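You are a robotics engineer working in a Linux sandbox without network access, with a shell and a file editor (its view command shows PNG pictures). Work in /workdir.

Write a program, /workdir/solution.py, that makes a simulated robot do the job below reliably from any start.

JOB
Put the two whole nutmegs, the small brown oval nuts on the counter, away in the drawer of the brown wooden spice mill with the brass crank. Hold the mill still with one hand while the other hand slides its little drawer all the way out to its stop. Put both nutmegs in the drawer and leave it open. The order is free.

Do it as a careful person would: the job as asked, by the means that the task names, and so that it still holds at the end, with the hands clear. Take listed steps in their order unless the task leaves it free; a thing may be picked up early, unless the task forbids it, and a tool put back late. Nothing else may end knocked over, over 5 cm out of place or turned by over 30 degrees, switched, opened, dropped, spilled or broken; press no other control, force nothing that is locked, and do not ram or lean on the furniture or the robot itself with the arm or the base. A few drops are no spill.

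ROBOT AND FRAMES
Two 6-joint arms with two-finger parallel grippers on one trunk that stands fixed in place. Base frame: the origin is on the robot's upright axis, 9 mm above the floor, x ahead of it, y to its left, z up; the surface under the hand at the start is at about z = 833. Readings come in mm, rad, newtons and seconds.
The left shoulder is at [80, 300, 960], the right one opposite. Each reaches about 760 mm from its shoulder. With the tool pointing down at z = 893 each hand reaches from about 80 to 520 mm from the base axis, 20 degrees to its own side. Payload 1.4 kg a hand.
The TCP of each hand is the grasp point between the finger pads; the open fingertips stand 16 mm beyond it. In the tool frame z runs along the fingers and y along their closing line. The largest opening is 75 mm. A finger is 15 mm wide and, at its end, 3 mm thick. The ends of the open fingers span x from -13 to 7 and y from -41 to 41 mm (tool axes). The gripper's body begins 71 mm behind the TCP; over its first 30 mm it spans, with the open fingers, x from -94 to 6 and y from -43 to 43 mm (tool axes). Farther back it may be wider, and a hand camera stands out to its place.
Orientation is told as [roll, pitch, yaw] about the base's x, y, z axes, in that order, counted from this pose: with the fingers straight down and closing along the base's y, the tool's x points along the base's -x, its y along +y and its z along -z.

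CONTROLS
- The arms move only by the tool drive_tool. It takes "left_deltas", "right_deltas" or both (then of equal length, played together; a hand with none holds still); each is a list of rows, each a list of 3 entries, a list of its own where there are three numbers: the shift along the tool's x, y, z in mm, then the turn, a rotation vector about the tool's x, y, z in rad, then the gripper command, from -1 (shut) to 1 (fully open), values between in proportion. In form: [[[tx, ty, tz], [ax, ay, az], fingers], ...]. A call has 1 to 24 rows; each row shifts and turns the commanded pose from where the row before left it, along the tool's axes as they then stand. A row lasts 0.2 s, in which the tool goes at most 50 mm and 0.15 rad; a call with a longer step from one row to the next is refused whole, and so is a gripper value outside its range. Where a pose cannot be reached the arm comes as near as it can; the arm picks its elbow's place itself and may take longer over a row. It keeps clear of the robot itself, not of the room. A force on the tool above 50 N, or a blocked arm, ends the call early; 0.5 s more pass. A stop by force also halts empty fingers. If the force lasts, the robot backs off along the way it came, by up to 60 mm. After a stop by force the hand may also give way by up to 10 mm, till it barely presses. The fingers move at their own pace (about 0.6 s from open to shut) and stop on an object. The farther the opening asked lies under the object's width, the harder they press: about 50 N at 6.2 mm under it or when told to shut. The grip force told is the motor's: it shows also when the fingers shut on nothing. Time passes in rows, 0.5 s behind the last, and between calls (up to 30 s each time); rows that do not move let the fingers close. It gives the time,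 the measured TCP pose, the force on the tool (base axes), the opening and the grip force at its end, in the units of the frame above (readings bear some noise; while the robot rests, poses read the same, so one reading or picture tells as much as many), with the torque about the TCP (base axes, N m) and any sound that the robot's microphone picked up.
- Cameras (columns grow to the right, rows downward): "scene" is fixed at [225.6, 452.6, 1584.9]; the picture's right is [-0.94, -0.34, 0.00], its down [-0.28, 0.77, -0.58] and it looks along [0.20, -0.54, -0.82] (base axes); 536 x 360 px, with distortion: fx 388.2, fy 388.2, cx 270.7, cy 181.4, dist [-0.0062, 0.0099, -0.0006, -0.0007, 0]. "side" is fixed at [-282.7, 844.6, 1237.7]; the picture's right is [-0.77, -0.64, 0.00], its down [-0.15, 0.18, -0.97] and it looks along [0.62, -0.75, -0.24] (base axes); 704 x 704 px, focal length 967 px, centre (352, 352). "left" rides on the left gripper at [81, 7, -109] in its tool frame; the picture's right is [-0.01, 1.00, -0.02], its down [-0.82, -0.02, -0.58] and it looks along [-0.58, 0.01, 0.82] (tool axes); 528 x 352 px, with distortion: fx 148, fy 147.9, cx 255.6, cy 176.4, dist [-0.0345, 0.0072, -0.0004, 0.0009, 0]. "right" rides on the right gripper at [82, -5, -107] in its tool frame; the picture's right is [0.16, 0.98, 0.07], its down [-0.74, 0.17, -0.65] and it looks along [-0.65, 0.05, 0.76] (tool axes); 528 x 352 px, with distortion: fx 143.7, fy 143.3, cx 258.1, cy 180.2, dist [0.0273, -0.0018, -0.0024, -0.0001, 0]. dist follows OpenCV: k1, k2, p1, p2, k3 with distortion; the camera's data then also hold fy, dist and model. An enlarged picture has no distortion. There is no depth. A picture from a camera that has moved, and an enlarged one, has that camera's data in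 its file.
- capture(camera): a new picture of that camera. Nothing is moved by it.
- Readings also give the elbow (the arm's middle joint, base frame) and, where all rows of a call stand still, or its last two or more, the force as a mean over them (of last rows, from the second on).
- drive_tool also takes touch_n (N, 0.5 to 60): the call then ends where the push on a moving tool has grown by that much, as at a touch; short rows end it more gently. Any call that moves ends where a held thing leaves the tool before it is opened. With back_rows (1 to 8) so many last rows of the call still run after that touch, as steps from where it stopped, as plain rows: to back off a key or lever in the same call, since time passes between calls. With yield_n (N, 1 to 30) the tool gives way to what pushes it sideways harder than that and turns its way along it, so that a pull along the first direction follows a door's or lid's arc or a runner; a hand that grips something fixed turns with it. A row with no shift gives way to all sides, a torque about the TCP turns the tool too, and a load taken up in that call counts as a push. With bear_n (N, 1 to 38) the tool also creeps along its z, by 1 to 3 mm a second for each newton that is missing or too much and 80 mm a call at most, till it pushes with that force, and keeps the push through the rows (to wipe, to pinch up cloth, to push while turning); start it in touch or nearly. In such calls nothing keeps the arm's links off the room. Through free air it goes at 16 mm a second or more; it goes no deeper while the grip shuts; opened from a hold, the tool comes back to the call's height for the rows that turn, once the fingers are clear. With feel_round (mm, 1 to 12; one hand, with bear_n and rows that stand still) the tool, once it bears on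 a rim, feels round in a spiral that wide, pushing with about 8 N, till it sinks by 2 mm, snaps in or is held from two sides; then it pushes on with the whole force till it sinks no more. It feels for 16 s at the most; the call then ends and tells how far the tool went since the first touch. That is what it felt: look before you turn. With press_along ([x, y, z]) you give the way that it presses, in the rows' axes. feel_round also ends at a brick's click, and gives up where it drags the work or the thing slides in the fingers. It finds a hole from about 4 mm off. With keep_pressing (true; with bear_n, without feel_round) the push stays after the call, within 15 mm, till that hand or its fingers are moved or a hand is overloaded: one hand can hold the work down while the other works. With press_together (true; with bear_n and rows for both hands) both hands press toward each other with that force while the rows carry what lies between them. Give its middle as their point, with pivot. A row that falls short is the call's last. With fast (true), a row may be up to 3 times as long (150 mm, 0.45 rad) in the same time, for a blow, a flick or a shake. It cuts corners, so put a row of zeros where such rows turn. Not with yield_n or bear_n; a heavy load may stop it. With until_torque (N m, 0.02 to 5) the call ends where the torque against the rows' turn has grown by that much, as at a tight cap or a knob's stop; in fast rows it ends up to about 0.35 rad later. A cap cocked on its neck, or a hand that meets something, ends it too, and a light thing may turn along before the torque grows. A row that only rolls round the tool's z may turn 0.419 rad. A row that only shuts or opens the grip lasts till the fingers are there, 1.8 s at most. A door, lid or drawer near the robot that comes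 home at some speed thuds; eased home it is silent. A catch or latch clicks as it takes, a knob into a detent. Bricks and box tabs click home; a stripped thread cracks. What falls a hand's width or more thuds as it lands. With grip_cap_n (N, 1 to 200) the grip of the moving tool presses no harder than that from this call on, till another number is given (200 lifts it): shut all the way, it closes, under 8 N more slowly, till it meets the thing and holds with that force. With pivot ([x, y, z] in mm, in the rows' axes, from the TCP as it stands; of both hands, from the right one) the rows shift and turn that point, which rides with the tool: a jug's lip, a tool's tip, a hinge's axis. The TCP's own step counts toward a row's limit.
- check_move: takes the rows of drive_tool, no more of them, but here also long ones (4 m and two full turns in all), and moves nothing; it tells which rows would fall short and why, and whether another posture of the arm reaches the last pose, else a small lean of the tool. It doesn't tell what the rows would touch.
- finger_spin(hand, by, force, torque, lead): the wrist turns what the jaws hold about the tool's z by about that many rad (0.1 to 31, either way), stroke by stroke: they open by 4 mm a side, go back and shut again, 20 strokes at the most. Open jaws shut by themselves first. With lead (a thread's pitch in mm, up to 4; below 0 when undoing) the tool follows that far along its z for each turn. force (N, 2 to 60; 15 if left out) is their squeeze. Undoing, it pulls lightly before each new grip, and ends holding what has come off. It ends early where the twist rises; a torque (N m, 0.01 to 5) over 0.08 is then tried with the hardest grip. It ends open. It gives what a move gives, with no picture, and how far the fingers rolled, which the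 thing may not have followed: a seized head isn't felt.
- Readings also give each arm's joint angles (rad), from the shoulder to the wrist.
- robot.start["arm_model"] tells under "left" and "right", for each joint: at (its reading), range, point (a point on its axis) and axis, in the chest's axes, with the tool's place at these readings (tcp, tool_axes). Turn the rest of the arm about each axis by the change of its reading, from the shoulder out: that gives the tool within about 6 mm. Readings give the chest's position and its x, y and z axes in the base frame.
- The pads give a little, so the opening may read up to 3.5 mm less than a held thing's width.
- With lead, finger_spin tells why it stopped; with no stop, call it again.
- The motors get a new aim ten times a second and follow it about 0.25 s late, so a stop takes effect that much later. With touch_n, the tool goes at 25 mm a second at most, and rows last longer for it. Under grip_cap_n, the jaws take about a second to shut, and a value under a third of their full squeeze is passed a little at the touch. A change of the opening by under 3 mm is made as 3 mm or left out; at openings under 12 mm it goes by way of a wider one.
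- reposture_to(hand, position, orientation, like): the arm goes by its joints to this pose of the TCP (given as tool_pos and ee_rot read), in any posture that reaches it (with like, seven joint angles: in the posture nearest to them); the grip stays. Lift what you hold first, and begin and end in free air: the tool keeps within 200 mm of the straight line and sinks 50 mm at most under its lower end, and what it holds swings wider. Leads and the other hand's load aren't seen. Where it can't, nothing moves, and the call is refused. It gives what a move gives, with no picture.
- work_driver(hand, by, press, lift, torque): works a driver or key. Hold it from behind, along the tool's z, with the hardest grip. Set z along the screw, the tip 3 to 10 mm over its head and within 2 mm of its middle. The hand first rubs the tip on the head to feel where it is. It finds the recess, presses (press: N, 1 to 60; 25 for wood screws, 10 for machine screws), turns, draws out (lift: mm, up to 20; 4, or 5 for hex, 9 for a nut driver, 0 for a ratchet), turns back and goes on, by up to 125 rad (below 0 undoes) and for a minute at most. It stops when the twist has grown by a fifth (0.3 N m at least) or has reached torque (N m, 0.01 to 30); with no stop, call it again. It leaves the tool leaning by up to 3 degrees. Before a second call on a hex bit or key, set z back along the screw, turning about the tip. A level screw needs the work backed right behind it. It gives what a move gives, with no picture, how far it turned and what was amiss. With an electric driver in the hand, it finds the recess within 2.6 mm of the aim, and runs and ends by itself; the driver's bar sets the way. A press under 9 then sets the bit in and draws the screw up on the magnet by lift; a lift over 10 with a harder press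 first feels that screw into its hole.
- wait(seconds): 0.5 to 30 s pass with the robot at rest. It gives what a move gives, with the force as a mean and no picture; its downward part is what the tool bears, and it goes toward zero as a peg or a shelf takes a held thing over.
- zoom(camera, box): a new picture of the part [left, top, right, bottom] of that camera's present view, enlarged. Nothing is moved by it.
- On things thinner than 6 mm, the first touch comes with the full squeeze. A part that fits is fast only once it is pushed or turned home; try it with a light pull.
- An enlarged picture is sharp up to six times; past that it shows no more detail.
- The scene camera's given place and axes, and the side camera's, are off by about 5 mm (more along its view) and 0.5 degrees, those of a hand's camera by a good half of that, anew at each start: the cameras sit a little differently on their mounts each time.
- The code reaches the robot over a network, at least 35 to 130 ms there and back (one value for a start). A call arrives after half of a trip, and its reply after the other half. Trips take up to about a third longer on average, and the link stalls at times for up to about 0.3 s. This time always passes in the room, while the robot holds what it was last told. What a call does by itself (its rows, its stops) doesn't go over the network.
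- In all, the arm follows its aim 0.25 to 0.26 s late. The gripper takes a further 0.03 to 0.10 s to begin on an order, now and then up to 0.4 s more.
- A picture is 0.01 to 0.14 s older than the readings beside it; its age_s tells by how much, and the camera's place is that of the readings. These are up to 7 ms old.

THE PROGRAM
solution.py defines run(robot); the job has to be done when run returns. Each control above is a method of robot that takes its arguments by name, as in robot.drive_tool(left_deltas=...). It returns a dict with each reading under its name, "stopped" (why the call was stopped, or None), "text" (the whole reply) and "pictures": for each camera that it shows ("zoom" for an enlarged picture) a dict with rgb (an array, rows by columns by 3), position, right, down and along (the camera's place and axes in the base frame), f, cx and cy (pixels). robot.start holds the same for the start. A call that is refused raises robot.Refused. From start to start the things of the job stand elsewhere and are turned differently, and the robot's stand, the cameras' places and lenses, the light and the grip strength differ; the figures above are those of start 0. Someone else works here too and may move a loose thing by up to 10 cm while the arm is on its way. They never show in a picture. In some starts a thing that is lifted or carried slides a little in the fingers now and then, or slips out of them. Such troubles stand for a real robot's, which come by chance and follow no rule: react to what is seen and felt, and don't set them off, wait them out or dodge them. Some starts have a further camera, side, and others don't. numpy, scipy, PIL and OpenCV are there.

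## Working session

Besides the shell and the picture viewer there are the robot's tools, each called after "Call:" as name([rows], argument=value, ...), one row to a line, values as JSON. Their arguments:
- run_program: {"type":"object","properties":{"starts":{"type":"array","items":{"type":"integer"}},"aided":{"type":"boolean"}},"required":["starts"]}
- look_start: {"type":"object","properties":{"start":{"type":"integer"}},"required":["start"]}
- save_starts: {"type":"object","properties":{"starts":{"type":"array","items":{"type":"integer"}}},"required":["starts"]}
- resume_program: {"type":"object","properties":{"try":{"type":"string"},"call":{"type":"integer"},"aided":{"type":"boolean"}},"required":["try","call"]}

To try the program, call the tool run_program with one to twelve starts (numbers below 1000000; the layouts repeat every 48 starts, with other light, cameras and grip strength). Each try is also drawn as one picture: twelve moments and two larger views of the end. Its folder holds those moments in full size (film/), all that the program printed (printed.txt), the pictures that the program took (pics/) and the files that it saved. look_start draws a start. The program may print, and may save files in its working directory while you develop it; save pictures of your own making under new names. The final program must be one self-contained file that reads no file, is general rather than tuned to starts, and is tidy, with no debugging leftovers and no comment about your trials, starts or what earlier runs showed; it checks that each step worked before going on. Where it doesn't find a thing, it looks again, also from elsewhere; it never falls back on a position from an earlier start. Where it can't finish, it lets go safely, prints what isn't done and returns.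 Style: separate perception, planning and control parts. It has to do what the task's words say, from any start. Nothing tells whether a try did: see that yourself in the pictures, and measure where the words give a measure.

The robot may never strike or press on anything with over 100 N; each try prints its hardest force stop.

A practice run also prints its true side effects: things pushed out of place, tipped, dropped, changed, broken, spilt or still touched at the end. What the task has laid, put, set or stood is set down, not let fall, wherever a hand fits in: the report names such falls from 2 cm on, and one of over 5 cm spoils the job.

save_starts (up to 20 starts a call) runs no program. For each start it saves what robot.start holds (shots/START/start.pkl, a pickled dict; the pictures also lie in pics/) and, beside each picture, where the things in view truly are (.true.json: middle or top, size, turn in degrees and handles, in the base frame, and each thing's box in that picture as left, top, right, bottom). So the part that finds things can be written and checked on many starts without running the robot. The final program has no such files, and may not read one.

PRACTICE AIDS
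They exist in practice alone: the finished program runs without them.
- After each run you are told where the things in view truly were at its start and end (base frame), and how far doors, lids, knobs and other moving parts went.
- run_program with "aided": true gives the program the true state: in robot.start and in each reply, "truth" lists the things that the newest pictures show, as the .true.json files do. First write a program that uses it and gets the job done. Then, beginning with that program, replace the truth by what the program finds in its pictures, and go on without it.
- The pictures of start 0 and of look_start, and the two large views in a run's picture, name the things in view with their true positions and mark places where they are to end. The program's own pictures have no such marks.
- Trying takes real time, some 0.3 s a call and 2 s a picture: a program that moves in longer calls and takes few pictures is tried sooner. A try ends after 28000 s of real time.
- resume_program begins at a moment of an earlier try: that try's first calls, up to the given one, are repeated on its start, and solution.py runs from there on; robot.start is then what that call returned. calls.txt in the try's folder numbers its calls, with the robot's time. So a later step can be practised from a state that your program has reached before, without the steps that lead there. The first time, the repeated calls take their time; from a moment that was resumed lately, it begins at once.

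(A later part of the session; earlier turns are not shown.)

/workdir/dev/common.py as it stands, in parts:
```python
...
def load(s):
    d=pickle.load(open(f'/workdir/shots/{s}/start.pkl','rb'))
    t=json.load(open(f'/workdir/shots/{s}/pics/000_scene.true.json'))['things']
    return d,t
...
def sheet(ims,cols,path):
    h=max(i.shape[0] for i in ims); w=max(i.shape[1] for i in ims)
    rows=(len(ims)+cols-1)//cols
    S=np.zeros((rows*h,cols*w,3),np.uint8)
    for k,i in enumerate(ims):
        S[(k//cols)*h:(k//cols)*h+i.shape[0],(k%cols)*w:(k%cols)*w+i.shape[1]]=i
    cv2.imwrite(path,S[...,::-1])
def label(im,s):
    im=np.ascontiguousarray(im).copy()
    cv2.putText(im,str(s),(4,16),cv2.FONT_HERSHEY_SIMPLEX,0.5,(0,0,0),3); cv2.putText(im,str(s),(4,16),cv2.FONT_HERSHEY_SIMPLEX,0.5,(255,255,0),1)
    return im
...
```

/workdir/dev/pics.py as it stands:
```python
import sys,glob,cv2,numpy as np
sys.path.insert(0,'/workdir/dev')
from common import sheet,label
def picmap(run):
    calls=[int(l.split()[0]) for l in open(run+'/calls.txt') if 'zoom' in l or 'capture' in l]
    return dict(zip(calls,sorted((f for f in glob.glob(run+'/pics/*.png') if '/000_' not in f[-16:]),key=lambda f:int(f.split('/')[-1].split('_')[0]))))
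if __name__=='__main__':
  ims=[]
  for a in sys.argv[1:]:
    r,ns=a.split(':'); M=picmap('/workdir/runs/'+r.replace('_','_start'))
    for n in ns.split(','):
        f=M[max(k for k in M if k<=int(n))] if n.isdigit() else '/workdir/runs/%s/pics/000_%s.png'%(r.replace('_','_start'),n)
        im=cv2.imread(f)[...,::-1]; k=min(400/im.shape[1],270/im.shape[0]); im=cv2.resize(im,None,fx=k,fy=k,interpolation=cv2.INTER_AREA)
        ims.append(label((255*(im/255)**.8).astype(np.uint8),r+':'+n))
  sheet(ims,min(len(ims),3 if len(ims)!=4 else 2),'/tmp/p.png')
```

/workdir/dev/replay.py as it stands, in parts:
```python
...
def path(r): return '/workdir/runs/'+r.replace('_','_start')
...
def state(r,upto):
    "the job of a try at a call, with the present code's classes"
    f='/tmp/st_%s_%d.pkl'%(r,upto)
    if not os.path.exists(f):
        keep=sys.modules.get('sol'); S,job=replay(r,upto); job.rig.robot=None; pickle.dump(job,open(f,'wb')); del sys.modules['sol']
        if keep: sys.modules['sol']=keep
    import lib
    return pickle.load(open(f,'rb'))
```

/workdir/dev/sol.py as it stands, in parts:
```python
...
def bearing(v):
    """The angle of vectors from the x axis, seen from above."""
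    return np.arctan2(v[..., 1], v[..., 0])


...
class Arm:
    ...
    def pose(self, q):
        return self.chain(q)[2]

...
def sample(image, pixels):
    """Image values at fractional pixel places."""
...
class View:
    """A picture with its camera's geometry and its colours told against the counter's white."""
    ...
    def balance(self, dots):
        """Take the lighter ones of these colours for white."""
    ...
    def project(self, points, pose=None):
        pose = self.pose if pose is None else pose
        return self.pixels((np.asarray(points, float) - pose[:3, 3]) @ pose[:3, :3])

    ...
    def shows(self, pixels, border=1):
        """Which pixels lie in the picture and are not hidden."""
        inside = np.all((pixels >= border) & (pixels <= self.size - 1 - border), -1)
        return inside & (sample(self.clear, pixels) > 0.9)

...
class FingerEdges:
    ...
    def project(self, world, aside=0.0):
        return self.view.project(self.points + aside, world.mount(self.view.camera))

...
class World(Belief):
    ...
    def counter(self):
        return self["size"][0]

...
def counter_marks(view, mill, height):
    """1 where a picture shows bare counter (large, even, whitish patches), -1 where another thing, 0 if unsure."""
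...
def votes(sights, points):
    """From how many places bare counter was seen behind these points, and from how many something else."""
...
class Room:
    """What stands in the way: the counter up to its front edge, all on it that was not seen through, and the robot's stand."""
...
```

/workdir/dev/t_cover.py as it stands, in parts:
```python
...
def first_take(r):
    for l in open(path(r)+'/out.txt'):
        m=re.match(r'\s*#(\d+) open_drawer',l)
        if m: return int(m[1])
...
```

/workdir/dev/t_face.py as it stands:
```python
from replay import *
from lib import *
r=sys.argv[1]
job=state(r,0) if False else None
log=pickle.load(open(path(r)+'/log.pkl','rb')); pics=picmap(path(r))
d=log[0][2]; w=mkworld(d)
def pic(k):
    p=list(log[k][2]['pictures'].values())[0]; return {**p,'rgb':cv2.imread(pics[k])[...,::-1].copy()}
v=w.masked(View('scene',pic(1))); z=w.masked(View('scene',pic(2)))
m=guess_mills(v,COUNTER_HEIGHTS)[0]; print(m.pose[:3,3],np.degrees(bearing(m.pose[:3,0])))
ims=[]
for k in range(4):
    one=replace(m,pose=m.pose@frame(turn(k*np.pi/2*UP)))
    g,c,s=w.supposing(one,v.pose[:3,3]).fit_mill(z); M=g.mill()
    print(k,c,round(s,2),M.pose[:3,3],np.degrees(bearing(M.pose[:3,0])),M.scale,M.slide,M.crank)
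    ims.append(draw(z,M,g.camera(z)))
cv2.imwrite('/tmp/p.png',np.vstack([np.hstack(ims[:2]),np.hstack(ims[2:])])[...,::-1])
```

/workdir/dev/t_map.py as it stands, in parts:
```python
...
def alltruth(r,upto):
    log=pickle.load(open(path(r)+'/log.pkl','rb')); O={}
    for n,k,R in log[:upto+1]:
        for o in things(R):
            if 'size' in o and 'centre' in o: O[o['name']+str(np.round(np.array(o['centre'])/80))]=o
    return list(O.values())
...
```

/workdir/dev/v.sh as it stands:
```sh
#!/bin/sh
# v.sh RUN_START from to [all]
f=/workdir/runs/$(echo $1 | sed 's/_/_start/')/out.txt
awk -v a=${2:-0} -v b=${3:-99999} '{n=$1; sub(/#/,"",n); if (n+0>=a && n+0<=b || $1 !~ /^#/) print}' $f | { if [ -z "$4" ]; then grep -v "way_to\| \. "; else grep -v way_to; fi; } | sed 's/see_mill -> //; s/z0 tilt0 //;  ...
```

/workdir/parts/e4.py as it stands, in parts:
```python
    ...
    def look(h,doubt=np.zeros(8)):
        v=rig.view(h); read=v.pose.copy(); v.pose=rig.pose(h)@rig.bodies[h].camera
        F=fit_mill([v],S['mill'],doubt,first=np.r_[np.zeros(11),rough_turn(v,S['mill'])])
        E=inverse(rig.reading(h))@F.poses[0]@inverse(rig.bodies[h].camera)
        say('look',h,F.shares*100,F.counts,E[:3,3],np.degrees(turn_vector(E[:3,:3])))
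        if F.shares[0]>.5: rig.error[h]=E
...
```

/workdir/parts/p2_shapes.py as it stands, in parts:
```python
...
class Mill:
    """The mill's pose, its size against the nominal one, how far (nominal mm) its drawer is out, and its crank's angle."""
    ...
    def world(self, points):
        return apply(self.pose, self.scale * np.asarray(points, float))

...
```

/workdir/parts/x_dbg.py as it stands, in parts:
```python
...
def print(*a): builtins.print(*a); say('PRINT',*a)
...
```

View /tmp/p.png

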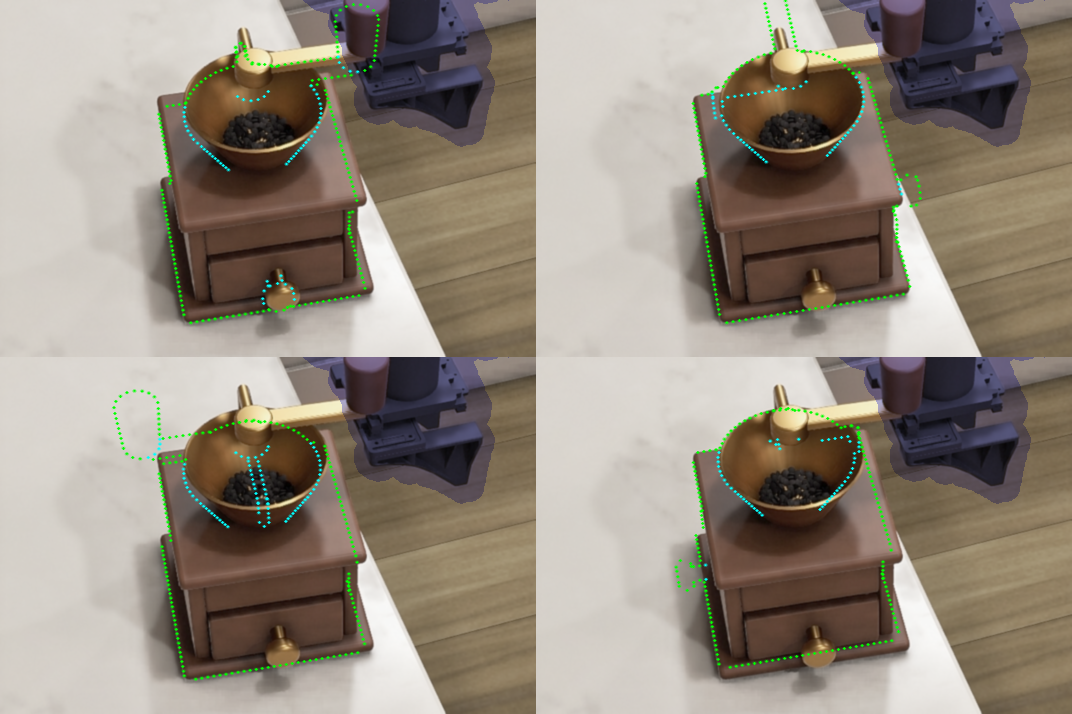

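```bash
cd /workdir && dev/v.sh 020_211 205 290 all | cut -c1-170; python dev/pics.py 020_211:238,240,241,242,267,268
```

```text
 #205  l n22 t260 [472.3 251 1364.1] F [-2.3 0.1 -4.2] w 0.0 45 
 #206 left 267/0.95 slide 64.8 [12.9 2.8 -1.6] drawer 74/74 crank 1/360 
 #207 chart -> [[14.0, 1.0, -0.0]] 
 #208  l n22 t266 [210.8 324.6 1029] F [0.9 0.8 0.6] w 0.0 45 
#208 errand -> (array([708.3, 9.7, 973.7]), 'left', array([450 , -120 , 973.7])) 
#208 pick_nutmeg ['left']
 #209 nutmeg -> True [14.1 1 -0.3] 
 #209 approach left merit -4.7 z[0.8 -0.5 -0.4] y[0 0.7 -0.7]
 #210  l n21 t272 [671.6 31.4 1034.4] F [-11.8 3.7 -2.8] w 44.8 0 
 #211 nutmeg -> True [14.5 2.7 -0.4] 
 #212  l n1 t273 [674.9 31.8 1032.5] F [3.7 -1.5 3.1] w 44.8 0 
 #212 1.6 mm 0.4 
 #213 nutmeg -> True [14.7 3.4 -0.3] 
 #214  l n6 t275 [682.7 28.8 1004] F [1.1 0 2.4] w 44.8 0 
 #214 0.8 mm 0.3 
 #215 nutmeg -> True [14.8 3.7 -0.4] 
 #216  l n8 t277 [691.5 23.7 983.8] F [-8.9 3.2 2.4] w 44.8 0 
 #217  l n5 t278 [694 22.9 982.7] F [-0.8 0.1 5.4] w 44.8 0 
 #218  l n6 t280 [694.7 23 983.6] F [-7.4 2.9 -0.5] w 44.8 0 
 #218 feel_counter believed 0.1 over
 #219 nutmeg -> True [14.5 2.8 -0.2] 
 #220  l n5 t282 [695.3 22.6 984] F [7.9 -2.9 2.8] w 44.8 0 
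 #221  l n1 t283 [692.8 22.5 984.1] F [10.5 -2.4 1.2] w 44.8 0 
 #222  l n1 t284 [692 22.4 984.4] F [4.9 -1 -0.4] w 44.8 0 
 #223  l n1 t284 [690.5 22.9 984.8] F [8.1 -1.8 -0.4] w 44.8 0 
 #224  l n1 t285 [691.6 19.5 990.6] F [-0.2 1.1 -1.3] w 44.8 0 
 #224 3.0 mm 0.4 
 #225  l n2 t286 [692.4 21.1 983.6] F [1.3 -0.3 -0.2] w 44.8 0 
 #225 1.3 mm 0.3 
 #226  l n5 t288 [694.1 20.6 982.5] F [3.9 -0.9 1.6] w 44.8 0 
 #227  l n3 t291 [693.6 20.8 979.5] F [-5.2 0 0.1] w 16.2 16 
 #228  l n9 t293 [673.4 31.6 1029.1] F [3.3 -1.5 -1.2] w 16.2 17 
 #228 3.8 mm 0.3 
#228 pick_nutmeg -> w 16.2 
#228 bring_nutmeg 
 #228 approach left merit -0.5 z[0.5 -0.6 -0.7] y[0.8 0.6 0]
 #229  l n23 t299 [427.5 -99 1024.8] F [9 -7.4 3.8] w 16.2 17 
 #230  l n1 t299 [424.6 -96.9 1027.9] F [1.9 -2.6 -0.1] w 16.2 17 
 #231  l n1 t300 [424.8 -96.5 1031.3] F [-1.1 1.3 -2.3] w 16.2 17 
 #231 0.6 mm 0.1 
 #232  l n7 t302 [430.6 -102.4 1009] F [0.4 -1 3.5] w 16.2 17 
 #233  l n1 t303 [430.4 -102.8 1001.5] F [-1.7 2.6 -0.6] w 16.2 16 
 #233 1.5 mm 0.1 
 #234  l n8 t305 [435.2 -109.3 972.8] F [0 0.3 0.9] w 16.2 17 
#235  l n2 t306 [435.3 -108.9 972.3] F [-3 2.4 -2] w 16.2 17 
#236 ! l n3 t307 [435.6 -109.4 973.7] F [-2.7 4.2 -2.7] w 30.2 0 heard: thud, thud, thud, thud
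#237  l n9 t310 [426.3 -97.9 1028.5] F [0.4 0.3 -1.8] w 30.2 0 
#237 4.0 mm 0.7 
#237 answer_pull -> 0.0 
#238  l n18 t314 [210.9 325.2 1030.4] F [2.2 -0.8 2.7] w 30.2 0 
#238 errand -> (array([449.5, -119.7, 973.7]), 'right', None) 
#238 pick_nutmeg ['right']
 #239 nutmeg -> False [-154.5 163.3 -19.3] 
 #239 approach right merit -0.1 z[0.4 0.1 -0.9] y[-0.2 1 0]
 #240  r n12 t317 [422.2 -132.3 1036.8] F [-8.2 -5.1 -5.5] w 45.0 0 
 #242 nutmeg -> False [-154.5 163.3 -19.3] 
#242 PRINT Setback: the right hand does not see what it reaches for.
#242 recover 
 #244 scene 271/0.95 slide 64.9 [12.8 3 -1.5] drawer 74/74 crank 1/360 
 #245 side 284/0.92 slide 64.8 [12.9 3 -1.5] drawer 74/74 crank 1/360 
 #246 left 103/0.94 slide 64.8 [12.8 3.1 -1.5] drawer 74/74 crank 1/360 
 #247 right 259/0.86 slide 64.8 [12.8 3.1 -1.3] drawer 74/74 crank 1/360 
 #248  r n12 t323 [208.4 -331.9 1026.6] F [1.4 2 1.4] w 45.0 0 
 #252 scene 274/0.95 slide 64.9 [12.8 3.1 -1.3] drawer 74/74 crank 1/360 
 #252 right 29/0.76 slide 64.9 [12.9 3 -1.2] drawer 74/74 crank 1/360 
 #252 left 269/0.97 slide 64.9 [12.9 3 -1.2] drawer 74/74 crank 1/360 
 #252 side 287/0.93 slide 64.9 [12.9 3 -1.2] drawer 74/74 crank 1/360 
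 #252 see_drawer -> 64.9 
 #252 survey (1,)
 #253 scene 271/0.95 slide 64.9 [12.9 3 -1.2] drawer 74/74 crank 1/360 
 #255 side 285/0.92 slide 64.8 [12.9 3.1 -1.2] drawer 74/74 crank 1/360 
 #257 left 270/0.97 slide 64.8 [12.9 3.1 -1.1] drawer 74/74 crank 1/360 
 #259 right 28/0.76 slide 64.8 [12.9 3.1 -1.1] drawer 74/74 crank 1/360 
 #260 chart -> [[-354.0, 291.0, -19.0]] 
 #261  l n10 t330 [202.3 114.2 1157.6] F [0.9 1.5 -2.3] w 0.7 0 
 #262 left 277/0.92 slide 64.8 [12.8 3 -1] drawer 74/74 crank 1/360 
 #263 chart -> [[-354.0, 292.0, -19.0]] 
 #264  l n10 t334 [210.9 324 1030.1] F [1.3 1.5 -0.4] w 0.7 0 
#264 errand -> (array([249.7, 8.8, 974.3]), 'right', None) 
#264 pick_nutmeg ['right']
 #265 nutmeg -> False [-354.3 291.8 -18.7] 
 #265 approach right merit -0.1 z[0.1 0.4 -0.9] y[-0.9 0.3 0]
 #266  r n14 t338 [239.8 -16.5 1036] F [-2.3 -4.5 -3.5] w 45.0 0 
 #268 nutmeg -> False [-354.3 291.8 -18.7] 
#268 PRINT Setback: the right hand does not see what it reaches for.
#268 recover 
 #270 scene 269/0.94 slide 64.8 [12.8 3 -1] drawer 74/74 
 #271 side 282/0.91 slide 64.8 [12.8 3.1 -1] drawer 74/74 
 #272 left 274/0.98 slide 64.8 [12.8 3.1 -1] drawer 74/74 
 #273  r n14 t344 [209.5 -330.6 1027] F [1.6 2.4 -1.5] w 45.0 0 
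 #277 scene 267/0.94 slide 64.8 [12.8 3.1 -1] drawer 74/74 crank 1/360 
 #277 right 31/0.84 slide 64.8 [12.9 3 -0.9] drawer 74/74 crank 1/360 
 #277 left 265/0.94 slide 64.8 [12.9 3 -0.9] drawer 74/74 crank 1/360 
 #277 side 287/0.93 slide 64.8 [12.9 3.1 -0.9] drawer 74/74 crank 1/360 
 #277 see_drawer -> 64.8 
 #277 survey (1,)
 #278 scene 270/0.95 slide 64.8 [12.9 3.1 -0.9] drawer 74/74 crank 1/360 
 #280 side 288/0.93 slide 64.8 [12.9 3.1 -0.9] drawer 74/74 crank 1/360 
 #282 left 267/0.95 slide 64.8 [12.9 3.1 -0.9] drawer 74/74 crank 1/360 
 #284 right 30/0.81 slide 64.8 [12.9 3.1 -0.9] drawer 74/74 crank 1/360 
 #285 chart -> [] 
 #286  l n24 t353 [517.6 39.4 1327.8] F [-5.8 2.1 -5.7] w 0.7 0 
 #287  l n1 t354 [515.8 33.2 1334.8] F [-1.3 0.7 -3.3] w 0.7 0 
 #288 left 281/0.97 slide 64.7 [12.9 3.1 -0.9] drawer 74/74 crank 1/360 
 #290  l n24 t360 [219.3 322.9 1032.7] F [2.7 -1.1 2.9] w 0.7 0 
```

View /tmp/p.png

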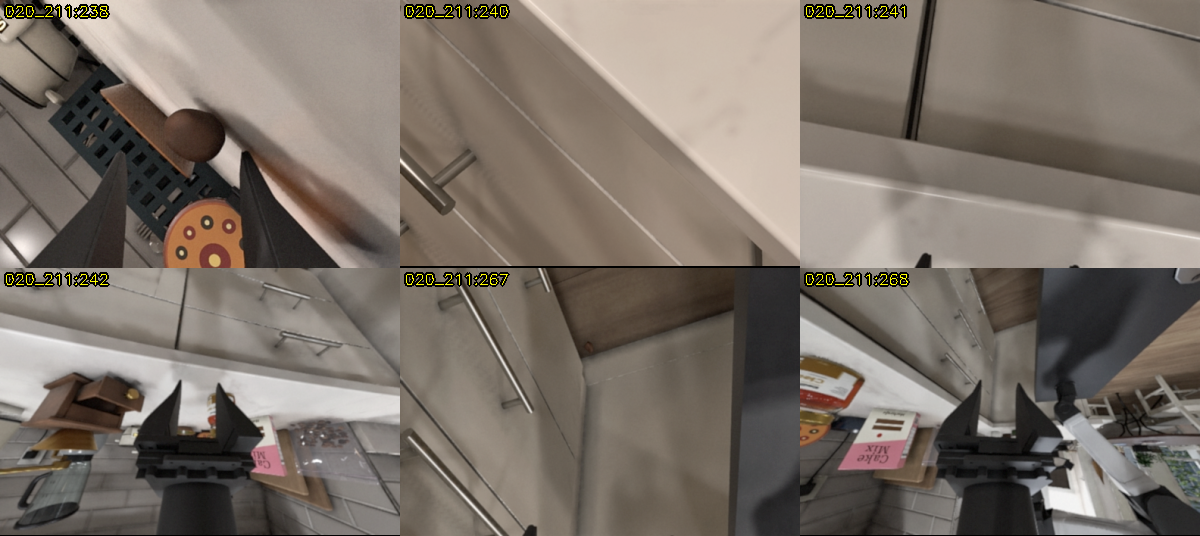

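```bash
cd /workdir && cat parts/p5_room.py; cat dev/t_where.py; cat dev/t_map.py
```

```text
def spot_nutmegs(view, mill, height):
    """Pixels and places of the small brown ovals that a picture shows lying free on the counter."""
    blue = view.tone[..., 2]
    free = (view.clear > 0) & ~view.silhouette(mill, 3.0)
    free[[0, -1]], free[:, [0, -1]] = False, False
    labels, _ = ndimage.label((view.brown > 0.3) & (blue < 0.45) & free)
    radius = NUTMEG * mill.scale
    found = []
    for label, box in enumerate(ndimage.find_objects(labels), 1):
        middle = np.array([box[1].start + box[1].stop - 1, box[0].start + box[0].stop - 1]) / 2
        place = view.meet(middle, height + radius)
        if np.hypot(place[0], abs(place[1]) - 300) > 1000:
            continue
        span = int(2.5 * np.abs(view.project(place + radius * np.eye(3)) - middle).max()) + 3
        window = tuple(slice(max(part.start - span, 0), part.stop + span) for part in box)
        seed = labels[window] == label
        dark, ground = np.percentile(blue[window][seed], 50), np.percentile(blue[window][free[window]], 65)
        patches, _ = ndimage.label((blue[window] < 0.58 * dark + 0.42 * ground) & free[window])
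        blob = patches == max(np.bincount(patches[seed]).argmax(), 1)
        if blob.sum() < 8 or blob.sum() > blob[1:-1, 1:-1].sum() or ground < max(0.35, 2 * dark):
            continue
        red, green, _ = view.tone[window][blob].mean(0)
        if red > 2.05 * green or view.brown[window][blob].mean() < 0.35:
            continue
        apart = ndimage.distance_transform_edt(~blob)
        ring = view.tone[window][(apart > 0.15 * span) & (apart < 0.4 * span) & free[window]]
        plain = (ring[:, 2] > 0.6 * ground) & (ring.max(1) < 1.3 * ring.min(1))
        if np.mean(~free[window][apart == 1]) > 0.15 or plain.sum() <= 0.8 * len(ring):
            continue
        pixels = np.argwhere(blob)[:, ::-1] + [window[1].start, window[0].start]
        cloud = view.rays(pixels.astype(float)) * norm(place - view.pose[:3, 3]) / radius
        spread, axes = np.linalg.eigh(np.cov(cloud.T))
        halves = ((cloud - cloud.mean(0)) @ axes[:, 2] > 0) & (spread[2] > 0.72)
        for half in np.unique(halves):
            narrow, long = 2 * np.sqrt(np.abs(np.linalg.eigvalsh(np.cov(cloud[halves == half].T, ddof=0))[1:]))
            if 0.68 < narrow < 1.35 and long < 1.7:
                found.append(pixels[halves == half].mean(0))
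    found = np.array([pixel for k, pixel in enumerate(found) if all(norm(pixel - seen) > 3 for seen in found[:k])])
    return found.reshape(-1, 2), view.meet(found.reshape(-1, 2), height + radius)


def track_nutmeg(view, mill, place):
    """The pixel of a nutmeg that lies close to a place, though partly hidden; None if there is none."""
    radius = NUTMEG * mill.scale
    across, down = np.meshgrid(*[np.arange(-36.0, 37)] * 2)
    facing = tool_frame(place, place - view.pose[:3, 3], view.pose[:3, 1])
    pixels = view.project(apply(facing, np.stack([across, down, 0 * down], -1)))
    usable = view.shows(pixels) & (sample(view.silhouette(mill, 1.5).astype(np.float32), pixels) < 0.5)
    brown = sample(ramp(view.brown, 0.15, 0.45) * ramp(view.tone[..., 2], 0.55, 0.4), pixels)
    apart = np.hypot(across, down)
    disc, ring = apart[18:-18, 18:-18] < radius, np.abs(apart[18:-18, 18:-18] - 1.5 * radius) < 0.25 * radius
    score = (cv2.filter2D((2.0 * brown - 1) * usable, -1, disc / disc.sum())
             - 1.5 * cv2.filter2D(1.0 * brown * usable, -1, ring / ring.sum()) - apart / 150 - (apart > 16))
    return pixels.reshape(-1, 2)[score.argmax()] if score.max() > 0.2 else None


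def compact_hulls(mask):
    """The convex hulls of a mask's compact blobs; they take in the pale flanks that merge with the counter."""
    count, labels, stats, _ = cv2.connectedComponentsWithStats(mask.astype(np.uint8))
    hulls = np.zeros(mask.shape, np.uint8)
    for label in range(1, count):
        _, _, width, height, area = stats[label]
        if area > 60 and max(width, height) < 0.35 * min(mask.shape):
            hull = cv2.convexHull(cv2.findNonZero((labels == label).astype(np.uint8)))
            if cv2.contourArea(hull) < 3.5 * area:
                cv2.fillConvexPoly(hulls, hull, 1)
    return hulls > 0


def counter_marks(view, mill, height):
    """1 where a picture shows bare counter (large, even, whitish patches), -1 where another thing, 0 if unsure."""
    logs = np.log(view.tone)
    light = cv2.GaussianBlur(logs.mean(-1), (0, 0), 0.7)
    tint = cv2.GaussianBlur(logs - logs.mean(-1, keepdims=True), (0, 0), 1.3)
    change = np.hypot(*np.gradient(light)) + 2.5 * norm(np.hypot(*np.gradient(tint, axis=(0, 1))))
    whitish = (light > -1.1) & (norm(tint) < 0.13) & (view.clear > 0)
    limit = max(0.024, 2.6 * np.percentile(change[whitish], 30)) if whitish.any() else 0.0
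    labels, count = ndimage.label(ndimage.binary_opening(whitish & (change < limit), np.ones((3, 3))))
    spots = view.project(np.stack(grid(np.arange(-300.0, 1100, 10), np.arange(-1200.0, 1200, 10), [height]), -1))
    column, row = np.round(spots[view.shows(spots)]).astype(int).T
    large = np.bincount(labels[row, column], minlength=count + 1) > 400
    large[0] = False
    bare, even = (ndimage.binary_dilation(mask, np.ones((5, 5))) & whitish for mask in (large[labels], labels > 0))
    covered = ~(even | (view.clear == 0) | view.silhouette(mill, 10.0))
    return ((bare & ~compact_hulls(covered)) * 1.0 - covered).astype(np.float32)


def votes(sights, points):
    """From how many places bare counter was seen behind these points, and from how many something else."""
    eyes, places = np.array([view.pose[:3, 3] for view, _ in sights]), {}
    for eye, (view, marks) in zip(eyes, sights):
        pixels, place = view.project(points), np.argmax(norm(eyes - eye) < 70)
        places[place] = places.get(place, 0) + sample(marks, pixels) * view.shows(pixels)
    return sum(vote > 0.4 for vote in places.values()), sum(vote < -0.4 for vote in places.values())


def lies_free(sights, place):
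    """Whether the air over a place is clear: the brown foot of a bottle may look like a nutmeg."""
    bare, covered = votes(sights, place + np.array([[24], [34], [44], [54]]) * UP)
    return bare.sum() > 0.15 * (covered.sum() - 12)


class Room:
    """What stands in the way: the counter up to its front edge, all on it that was not seen through, and the robot's stand."""

    CELL = 10.0
    STAND = (Block((-115, -435, 0), (155, 435, 860)), Block((-85, -35, 0), (-15, 35, 1500), 30.0),
             Block((-110, -125, 1465), (170, 125, 1650)))

    def __init__(self, sights, mill, height, nutmegs):
        self.height = height
        self.origin = np.array([-300.0, -1100.0, height])
        cells = self.origin + self.CELL * np.stack(np.meshgrid(range(131), range(221), [0], indexing="ij"), -1)[:, :, 0]
        bare, covered = votes(sights, cells)
        self.inward, self.edge = self.front_edge(np.sqrt(bare / (bare + covered + 0.1)), bare + covered > 0, mill)
        self.proven = self.depth(mill.pose[:3, 3])
        solid = (bare <= 0.22 * covered) & (self.depth(cells) > 25)
        solid &= MILL["plinth"].distance(mill.local(cells)) > np.where(covered > 0, 25, 90)
        for nutmeg in nutmegs:
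            solid &= norm(cells - nutmeg) > 34
        solid = ndimage.binary_opening(solid, np.ones((3, 3)))
        bare, _ = votes(sights, cells[solid][:, None] + self.CELL * np.arange(int(29 * mill.scale))[:, None] * UP)
        self.tops = np.full(solid.shape, -1)
        self.tops[solid] = np.cumsum(np.where(bare > 0, -1, 1), 1).argmax(1) + 1
        real = (self.tops > 7) | ndimage.binary_erosion(solid, np.ones((5, 5)))
        self.tops[~ndimage.binary_propagation(real, mask=solid)] = -1
        along = np.cross(UP, self.inward)
        ends = np.array([[60, 300, 0], [60, -300, 0], mill.pose[:3, 3]]) @ along
        beside = (cells @ along < ends.min() - 280) | (cells @ along > ends.max() + 280)
        self.tops[beside & (self.depth(cells) <= 25)] = 32
        levels = np.arange(64)
        cupboards = (self.depth(cells) > 270 * mill.scale)[..., None] & (levels > 43 * mill.scale)
        empty = (levels > self.tops[..., None]) & ~cupboards
        outside, inside = (ndimage.distance_transform_edt(part).astype(np.float32) for part in (empty, ~empty))
        self.field = self.CELL * (outside - np.maximum(inside - 1, 0) - 0.3)

    def front_edge(self, share, seen, mill):
        """The line between robot and mill with the most bare counter behind it and the least before it."""
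        angle, depth = grid(np.radians(np.arange(-110, 111, 1.0)), np.arange(40.0, 420, 5))
        inward = heading(angle)
        edge = inward @ mill.pose[:3, 3] - depth
        possible = edge > 60 * inward[:, 0] + 300 * np.abs(inward[:, 1]) + 50
        inward, edge, depth = inward[possible], edge[possible], depth[possible]
        line = (mill.pose[:3, 3] - depth[:, None] * inward)[:, None] + np.cross(UP, inward)[:, None] * np.arange(-450, 451, 30)[:, None]
        lean = ((share - 0.55) * seen).astype(np.float32)
        score = sum(np.sign(step) * sample(lean, (line + step * inward[:, None] - self.origin)[..., 1::-1] / self.CELL).sum(1)
                    for step in (-40, -20, -6, 6, 20, 40))
        return inward[score.argmax()], edge[score.argmax()]

    def depth(self, points):
        """How far points lie behind the counter's front edge."""
        return points @ self.inward - self.edge

    def above(self, points):
        """Distance of points from the counter and the cabinets under it."""
        rise, before = points[..., 2] - self.height, -35 - self.depth(points)
        return np.where(before > 0, np.hypot(before, np.maximum(rise, 0)), rise)

    def distance(self, points):
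        """Distance of points from all else."""
        index = np.moveaxis((points - self.origin) / self.CELL, -1, 0)
        nearest = ndimage.map_coordinates(self.field, index, order=1, mode="nearest")
        return np.min([nearest] + [part.distance(points) for part in self.STAND], 0)


def agreed_nutmegs(views, mill, height, least=0.0):
    """The places on the counter where most pictures show a nutmeg, best first."""
    sightings = [(place, view) for view in views for place in spot_nutmegs(view, mill, height)[1]]
    groups = []
    for place, view in sorted(sightings, key=lambda seen: unit(seen[0] - seen[1].pose[:3, 3])[2]):
        misses = [norm(np.cross(group[0][0] - place, unit(place - view.pose[:3, 3])))
                  if all(view is not seen for _, seen in group) else np.inf for group in groups]
        if min(misses, default=np.inf) < 14:
            groups[np.argmin(misses)].append((place, view))
        else:
            groups.append([(place, view)])

    def support(group):
        pixels = [(view, view.project(group[0][0])) for view in views]
        bare = sum(view.shows(pixel) and sample(view.tone, pixel)[2] > 0.7 for view, pixel in pixels
                   if all(view is not seen for _, seen in group))
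        return len(group) - 0.7 * bare

    return [group[0][0] for group in sorted(groups, key=support, reverse=True) if support(group) > least]
"map with both arms' balls from above"
import sys; sys.path.insert(0,'/workdir/dev')
from t_map import *
r,n=sys.argv[1].split(':'); job=state(r,int(n)); import sol as S
w=job.world; room=job.planner.room; k=5
im=plot(room,w.mill(),alltruth(r,int(n))).copy()
P=lambda p:(int((220.5-(p[1]-room.origin[1])/10)*k)-15*k,int((130.5-(p[0]-room.origin[0])/10)*k)-20*k)
for h in S.HANDS:
    c,rad=w.balls(h)
    for p,q in zip(c,rad): cv2.circle(im,P(p),int(q*k/10),(0,0,255) if p[2]-q>w.counter() else (255,0,255),1)
    print(h,job.planner.arm_clearances(h,w.joints(h)[None],w.width[h],w.mill(),w.balls(S.other(h))).ravel().round(),'lowest',(c[:,2]-rad)[:S.CAMERA_BALL+8].min()-w.counter(),'lead',(job.rig.command[h]-w.angles[h]).round(2))
for p in w.mill().world([[60,60,0],[60,-60,0],[-60,60,0],[-60,-60,0],[75,0,0]]): cv2.circle(im,P(p),3,(0,0,0),-1)
for p in job.planner.nutmegs: cv2.circle(im,P(p),5,(150,70,0),-1)
sheet([im],1,'/tmp/p.png')
import sys; sys.path.insert(0,'/workdir/dev')
from replay import *
def things(r):
    T=r.get('truth',[]); return T['things'] if isinstance(T,dict) else T
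def alltruth(r,upto):
    log=pickle.load(open(path(r)+'/log.pkl','rb')); O={}
    for n,k,R in log[:upto+1]:
        for o in things(R):
            if 'size' in o and 'centre' in o: O[o['name']+str(np.round(np.array(o['centre'])/80))]=o
    return list(O.values())
def plot(room,mill,O,k=5):
    im=cv2.applyColorMap(np.clip(room.tops*8+20,0,255).astype(np.uint8),cv2.COLORMAP_JET)[...,::-1].copy(); im[room.tops<0]=235
    cells=room.origin+10*np.stack(np.meshgrid(range(131),range(221),[0],indexing='ij'),-1)[:,:,0]
    im[(room.tops<0)&(room.depth(cells)<0)]=180
    im=cv2.resize(im,None,fx=k,fy=k,interpolation=cv2.INTER_NEAREST)[::-1,::-1].copy()
    P=lambda p:(int((220.5-(p[1]-room.origin[1])/10)*k),int((130.5-(p[0]-room.origin[0])/10)*k))
    for o in O:
        if max(o['size'][:2])>450 or abs(o['foot_top_z'][0]-room.height)>30: continue
        a=np.radians(o['yaw']); R=np.array([[np.cos(a),-np.sin(a)],[np.sin(a),np.cos(a)]])
        c=[P(o['centre'][:2]+R@(np.array(s)*o['size'][:2]/2)) for s in ((1,1),(1,-1),(-1,-1),(-1,1))]
        cv2.polylines(im,[np.array(c)],True,(0,0,0),1); cv2.putText(im,'%s %d'%(o['name'][:8],o['size'][2]),(P(o['centre'])[0]-25,P(o['centre'])[1]),0,.35,(0,0,0),1)
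    return im[20*k:105*k,15*k:205*k]
if __name__=='__main__':
    ims=[]
    for a in sys.argv[1:]:
        r,n=a.split(':'); job=state(r,int(n)); ims.append(label(plot(job.planner.room,job.world.mill(),alltruth(r,int(n))),r))
    sheet(ims,1 if len(ims)<3 else 2,'/tmp/p.png')
```

```bash
cd /workdir && cat > dev/t_edge.py <<'EOF'
"share of bare counter with the fitted front edge"
import sys; sys.path.insert(0,'/workdir/dev')
from t_map import *
ims=[]
for a in sys.argv[1:]:
    r,n=a.split(':'); job=state(r,int(n)); import sol as S
    L=job.look; w=job.world; old=job.planner.room
    room=S.Room(L.sights,L.first_mill,w.counter(),job.planner.nutmegs)
    cells=room.origin+10*np.stack(np.meshgrid(range(131),range(221),[0],indexing='ij'),-1)[:,:,0]
    b,c=S.votes(L.sights,cells); sh=np.sqrt(b/(b+c+.1))
    im=np.repeat((60+195*sh)[...,None],3,2).astype(np.uint8); im[b+c==0]=(0,0,90); k=3
    im=cv2.resize(im,None,fx=k,fy=k,interpolation=cv2.INTER_NEAREST)[::-1,::-1].copy()
    P=lambda p:(int((220.5-(p[1]-room.origin[1])/10)*k),int((130.5-(p[0]-room.origin[0])/10)*k))
    for R,col in ((old,(255,0,0)),(room,(0,200,0))):
        al=np.cross(S.UP,R.inward); cv2.line(im,P(R.inward*R.edge+al*1500),P(R.inward*R.edge-al*1500),col,1)
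        print(a,np.degrees(S.bearing(R.inward)).round(),R.edge.round(),R.proven.round())
    cv2.circle(im,P(L.first_mill.pose[:3,3]),18,(150,70,0),1)
    ims.append(label(im,a))
sheet(ims,2,'/tmp/p.png')
EOF
python dev/t_edge.py 020_211:36 020_211:208
```

```text
020_211:36 -16.0 394.0 320.0
020_211:36 -16.0 394.0 320.0
Setback: no hand can take a nutmeg to the drawer.
020_211:208 -16.0 394.0 320.0
020_211:208 -16.0 394.0 320.0
```

View /tmp/p.png

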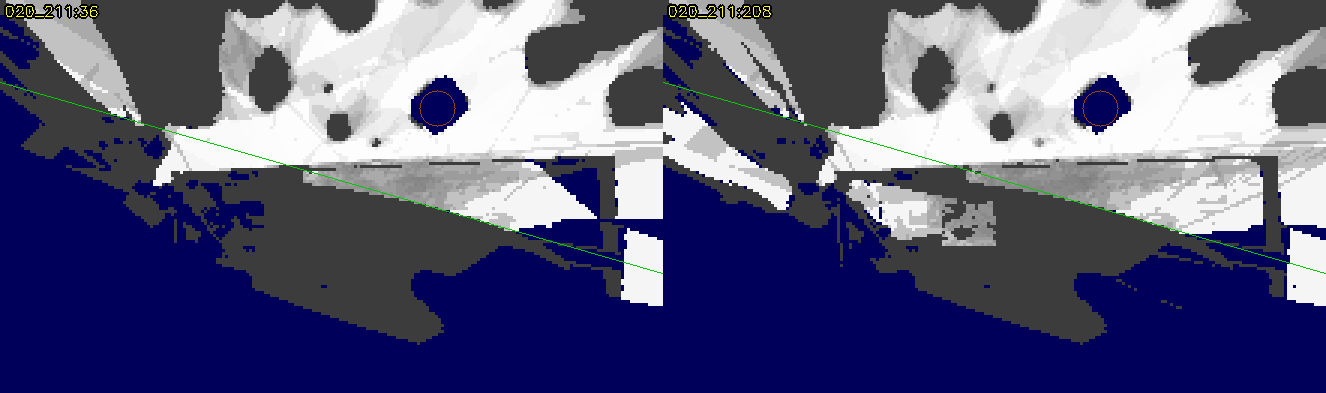

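```bash
cd /workdir; df -h /tmp /workdir | cat; ls -la /tmp/st_* | awk '{s+=$5} END {print NR, s/1e6}'; ls /tmp/st_* | sed 's#/tmp/st_##; s/.pkl//' | tr '\n' ' '; cat dev/t_cover.py | head -30; ls runs | tr '\n' ' ' | cut -c1-200
```

```text
Filesystem      Size  Used Avail Use% Mounted on
/dev/vda        252G   17G   65G  21% /
/dev/vda        252G   17G   65G  21% /
74 10203.8
013_48_24 013_54_25 013_64_111 013_64_119 013_64_131 013_64_28 013_72_136 013_72_28 013_81_28 013_81_33 013_85_22 013_85_28 014_100_24 014_101_24 014_105_27 014_106_28 014_107_27 014_108_24 014_108_44 014_109_25 014_111_28 014_129_106 014_129_132 014_129_192 014_129_28 014_133_23 014_97_24 016_103_28 016_104_32 016_110_30 016_113_31 016_114_35 016_115_28 016_115_320 016_116_31 016_117_34 016_118_28 016_119_28 016_98_28 016_99_32 017_121_32 017_122_36 017_123_32 017_124_35 017_125_37 017_126_36 017_127_32 017_128_34 017_130_34 017_134_32 017_136_33 017_141_36 018_131_32 018_132_32 018_135_158 018_135_32 018_137_33 018_138_32 018_139_36 018_140_32 018_142_32 018_143_31 018_163_197 018_163_36 018_173_145 018_173_290 018_173_36 018_177_36 018_177_90 018_177_99 019_28803_86 019_38411_35 020_211_208 020_211_36 "how far true things stick out of the map (rebuilt with the present code)"
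from t_map import *
import re
def first_take(r):
    for l in open(path(r)+'/out.txt'):
        m=re.match(r'\s*#(\d+) open_drawer',l)
        if m: return int(m[1])
for r in sys.argv[1:] if __name__=='__main__' else []:
    n=first_take(r); job=state(r,n)
    from lib import *
    w,L=job.world,job.look
    sights=[(v,counter_marks(v,L.first_mill,w.counter())) for v,_ in L.sights]; O=alltruth(r,n)
    line=[r]+['%d/%d'%tuple(x.sum() for x in votes(sights,p+np.array([[24],[32],[40]])*UP)) for p in job.planner.nutmegs]
    for Room.K in (.22,.05):
        room=Room(sights,L.first_mill,w.counter(),job.planner.nutmegs); out=[]; over=[]
        cells=room.origin+10*np.stack(np.meshgrid(range(131),range(221),[0],indexing='ij'),-1)[:,:,0]
        for o in O:
            if max(o['size'][:2])>450 or abs(o['foot_top_z'][0]-room.height)>30 or 'mill' in o['name'] or o['name']=='nutmeg': continue
            R=turn(np.radians(o['yaw'])*UP)
            a,z=grid(np.arange(12)*np.pi/6,[-.4,0,.2]); p=(heading(a)*o['size']/2+z[:,None]*UP*o['size'][2])@R.T+o['centre']
            p=np.vstack([p,o['centre']+UP*o['size'][2]/2]); p=p[np.hypot(p[:,0]-60,abs(p[:,1])-300)<700]
            if len(p) and room.distance(p).max()>15: out.append('%s %.0f'%(o['name'][:14],room.distance(p).max()))
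            if len(p)>30 and norm((o['centre']-w.mill().pose[:3,3])[:2])<380: over.append(int(room.tops[norm((cells-o['centre'])[...,:2])<50].max()*10-o['size'][2]))
        line+=['|',over,out or '']
    print(*line,flush=True)
004_start0 004_start21 004_start37 004_start6 005_start2 006_start2 007_start2 008_start14 009_start0 009_start16 009_start28 009_start29 009_start31 009_start39 009_start41 009_start51 010_start0 010
```

```bash
cd /workdir && cat > dev/mk_surveys.py <<'EOF'
"light copies of the first survey of each try"
from t_cover import *
import lib
os.makedirs('/tmp/sv',exist_ok=True)
for r in sys.argv[1:]:
    f='/tmp/sv/%s.pkl'%r
    if os.path.exists(f) or not os.path.exists(path(r)+'/log.pkl'): continue
    n=first_take(r)
    if n is None: continue
    had=os.path.exists('/tmp/st_%s_%d.pkl'%(r,n))
    try: job=state(r,n)
    except Exception as e: print(r,'fail',e); continue
    V=[]
    for v,_ in job.look.sights:
        white=np.median((v.rgb[::9,::9]+3)/v.tone[::9,::9]-3,(0,1))
        V.append(dict(camera=v.camera,told=v.told,pose=v.pose,focal=v.focal,middle=v.middle,dist=v.dist,size=v.size,rgb=v.rgb.astype(np.float16),clear=v.clear>0,white=white))
    m=job.look.first_mill
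    pickle.dump((V,(m.pose,m.scale),job.world.counter(),job.planner.nutmegs,alltruth(r,n)),open(f,'wb'))
    if not had: os.remove('/tmp/st_%s_%d.pkl'%(r,n))
EOF
R=$(ls runs | grep -E '^0(1[3-9]|20)_' | grep -v '^015' | sed 's/_start/_/'); echo $R | wc -w; echo $R | xargs -n 4 -P 2 timeout 500 python dev/mk_surveys.py 2>&1 | tail; ls /tmp/sv | wc -l
```

```text
76
Setback: no way was found to hold the mill with one hand and pull its drawer with the other.
75
```

```bash
cd /workdir && cat > dev/sv.py <<'EOF'
import os; os.environ['OPENBLAS_NUM_THREADS']='1'
from lib import *
def survey(r):
    V,(pose,scale),h,nuts,O=pickle.load(open('/tmp/sv/%s.pkl'%r,'rb')); views=[]
    for d in V:
        v=View.__new__(View); v.__dict__.update(d); v.rgb=d['rgb'].astype(np.float32); v.clear=d['clear'].astype(np.float32); v.balance(np.tile(d['white'],(5,1))); views.append(v)
    return views,Mill(pose,scale),h,nuts,O
ALL=sorted((f[:-4] for f in os.listdir('/tmp/sv')),key=lambda r:int(r[4:])%48)
EOF
cat > dev/t_e2.py <<'EOF'
from sv import *
ims=[]
for r in sys.argv[1:]:
    views,m,h,nuts,O=survey(r)
    x,y=np.meshgrid(np.arange(900,0,-4.),np.arange(1000,-1000,-4.),indexing='ij'); cells=np.stack([x,y,0*x+h],-1)
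    for v in views:
        px=v.project(cells); ok=v.shows(px); im=sample(v.rgb,px)*ok[...,None]; mk=sample(counter_marks(v,m,h),px)*ok
        im[...,1]+=25*(mk>.4); ims.append(label(im.clip(0,255).astype(np.uint8),v.camera))
sheet(ims,3,'/tmp/p.png')
EOF
python dev/t_e2.py 020_211
```

```text
(no output)
```

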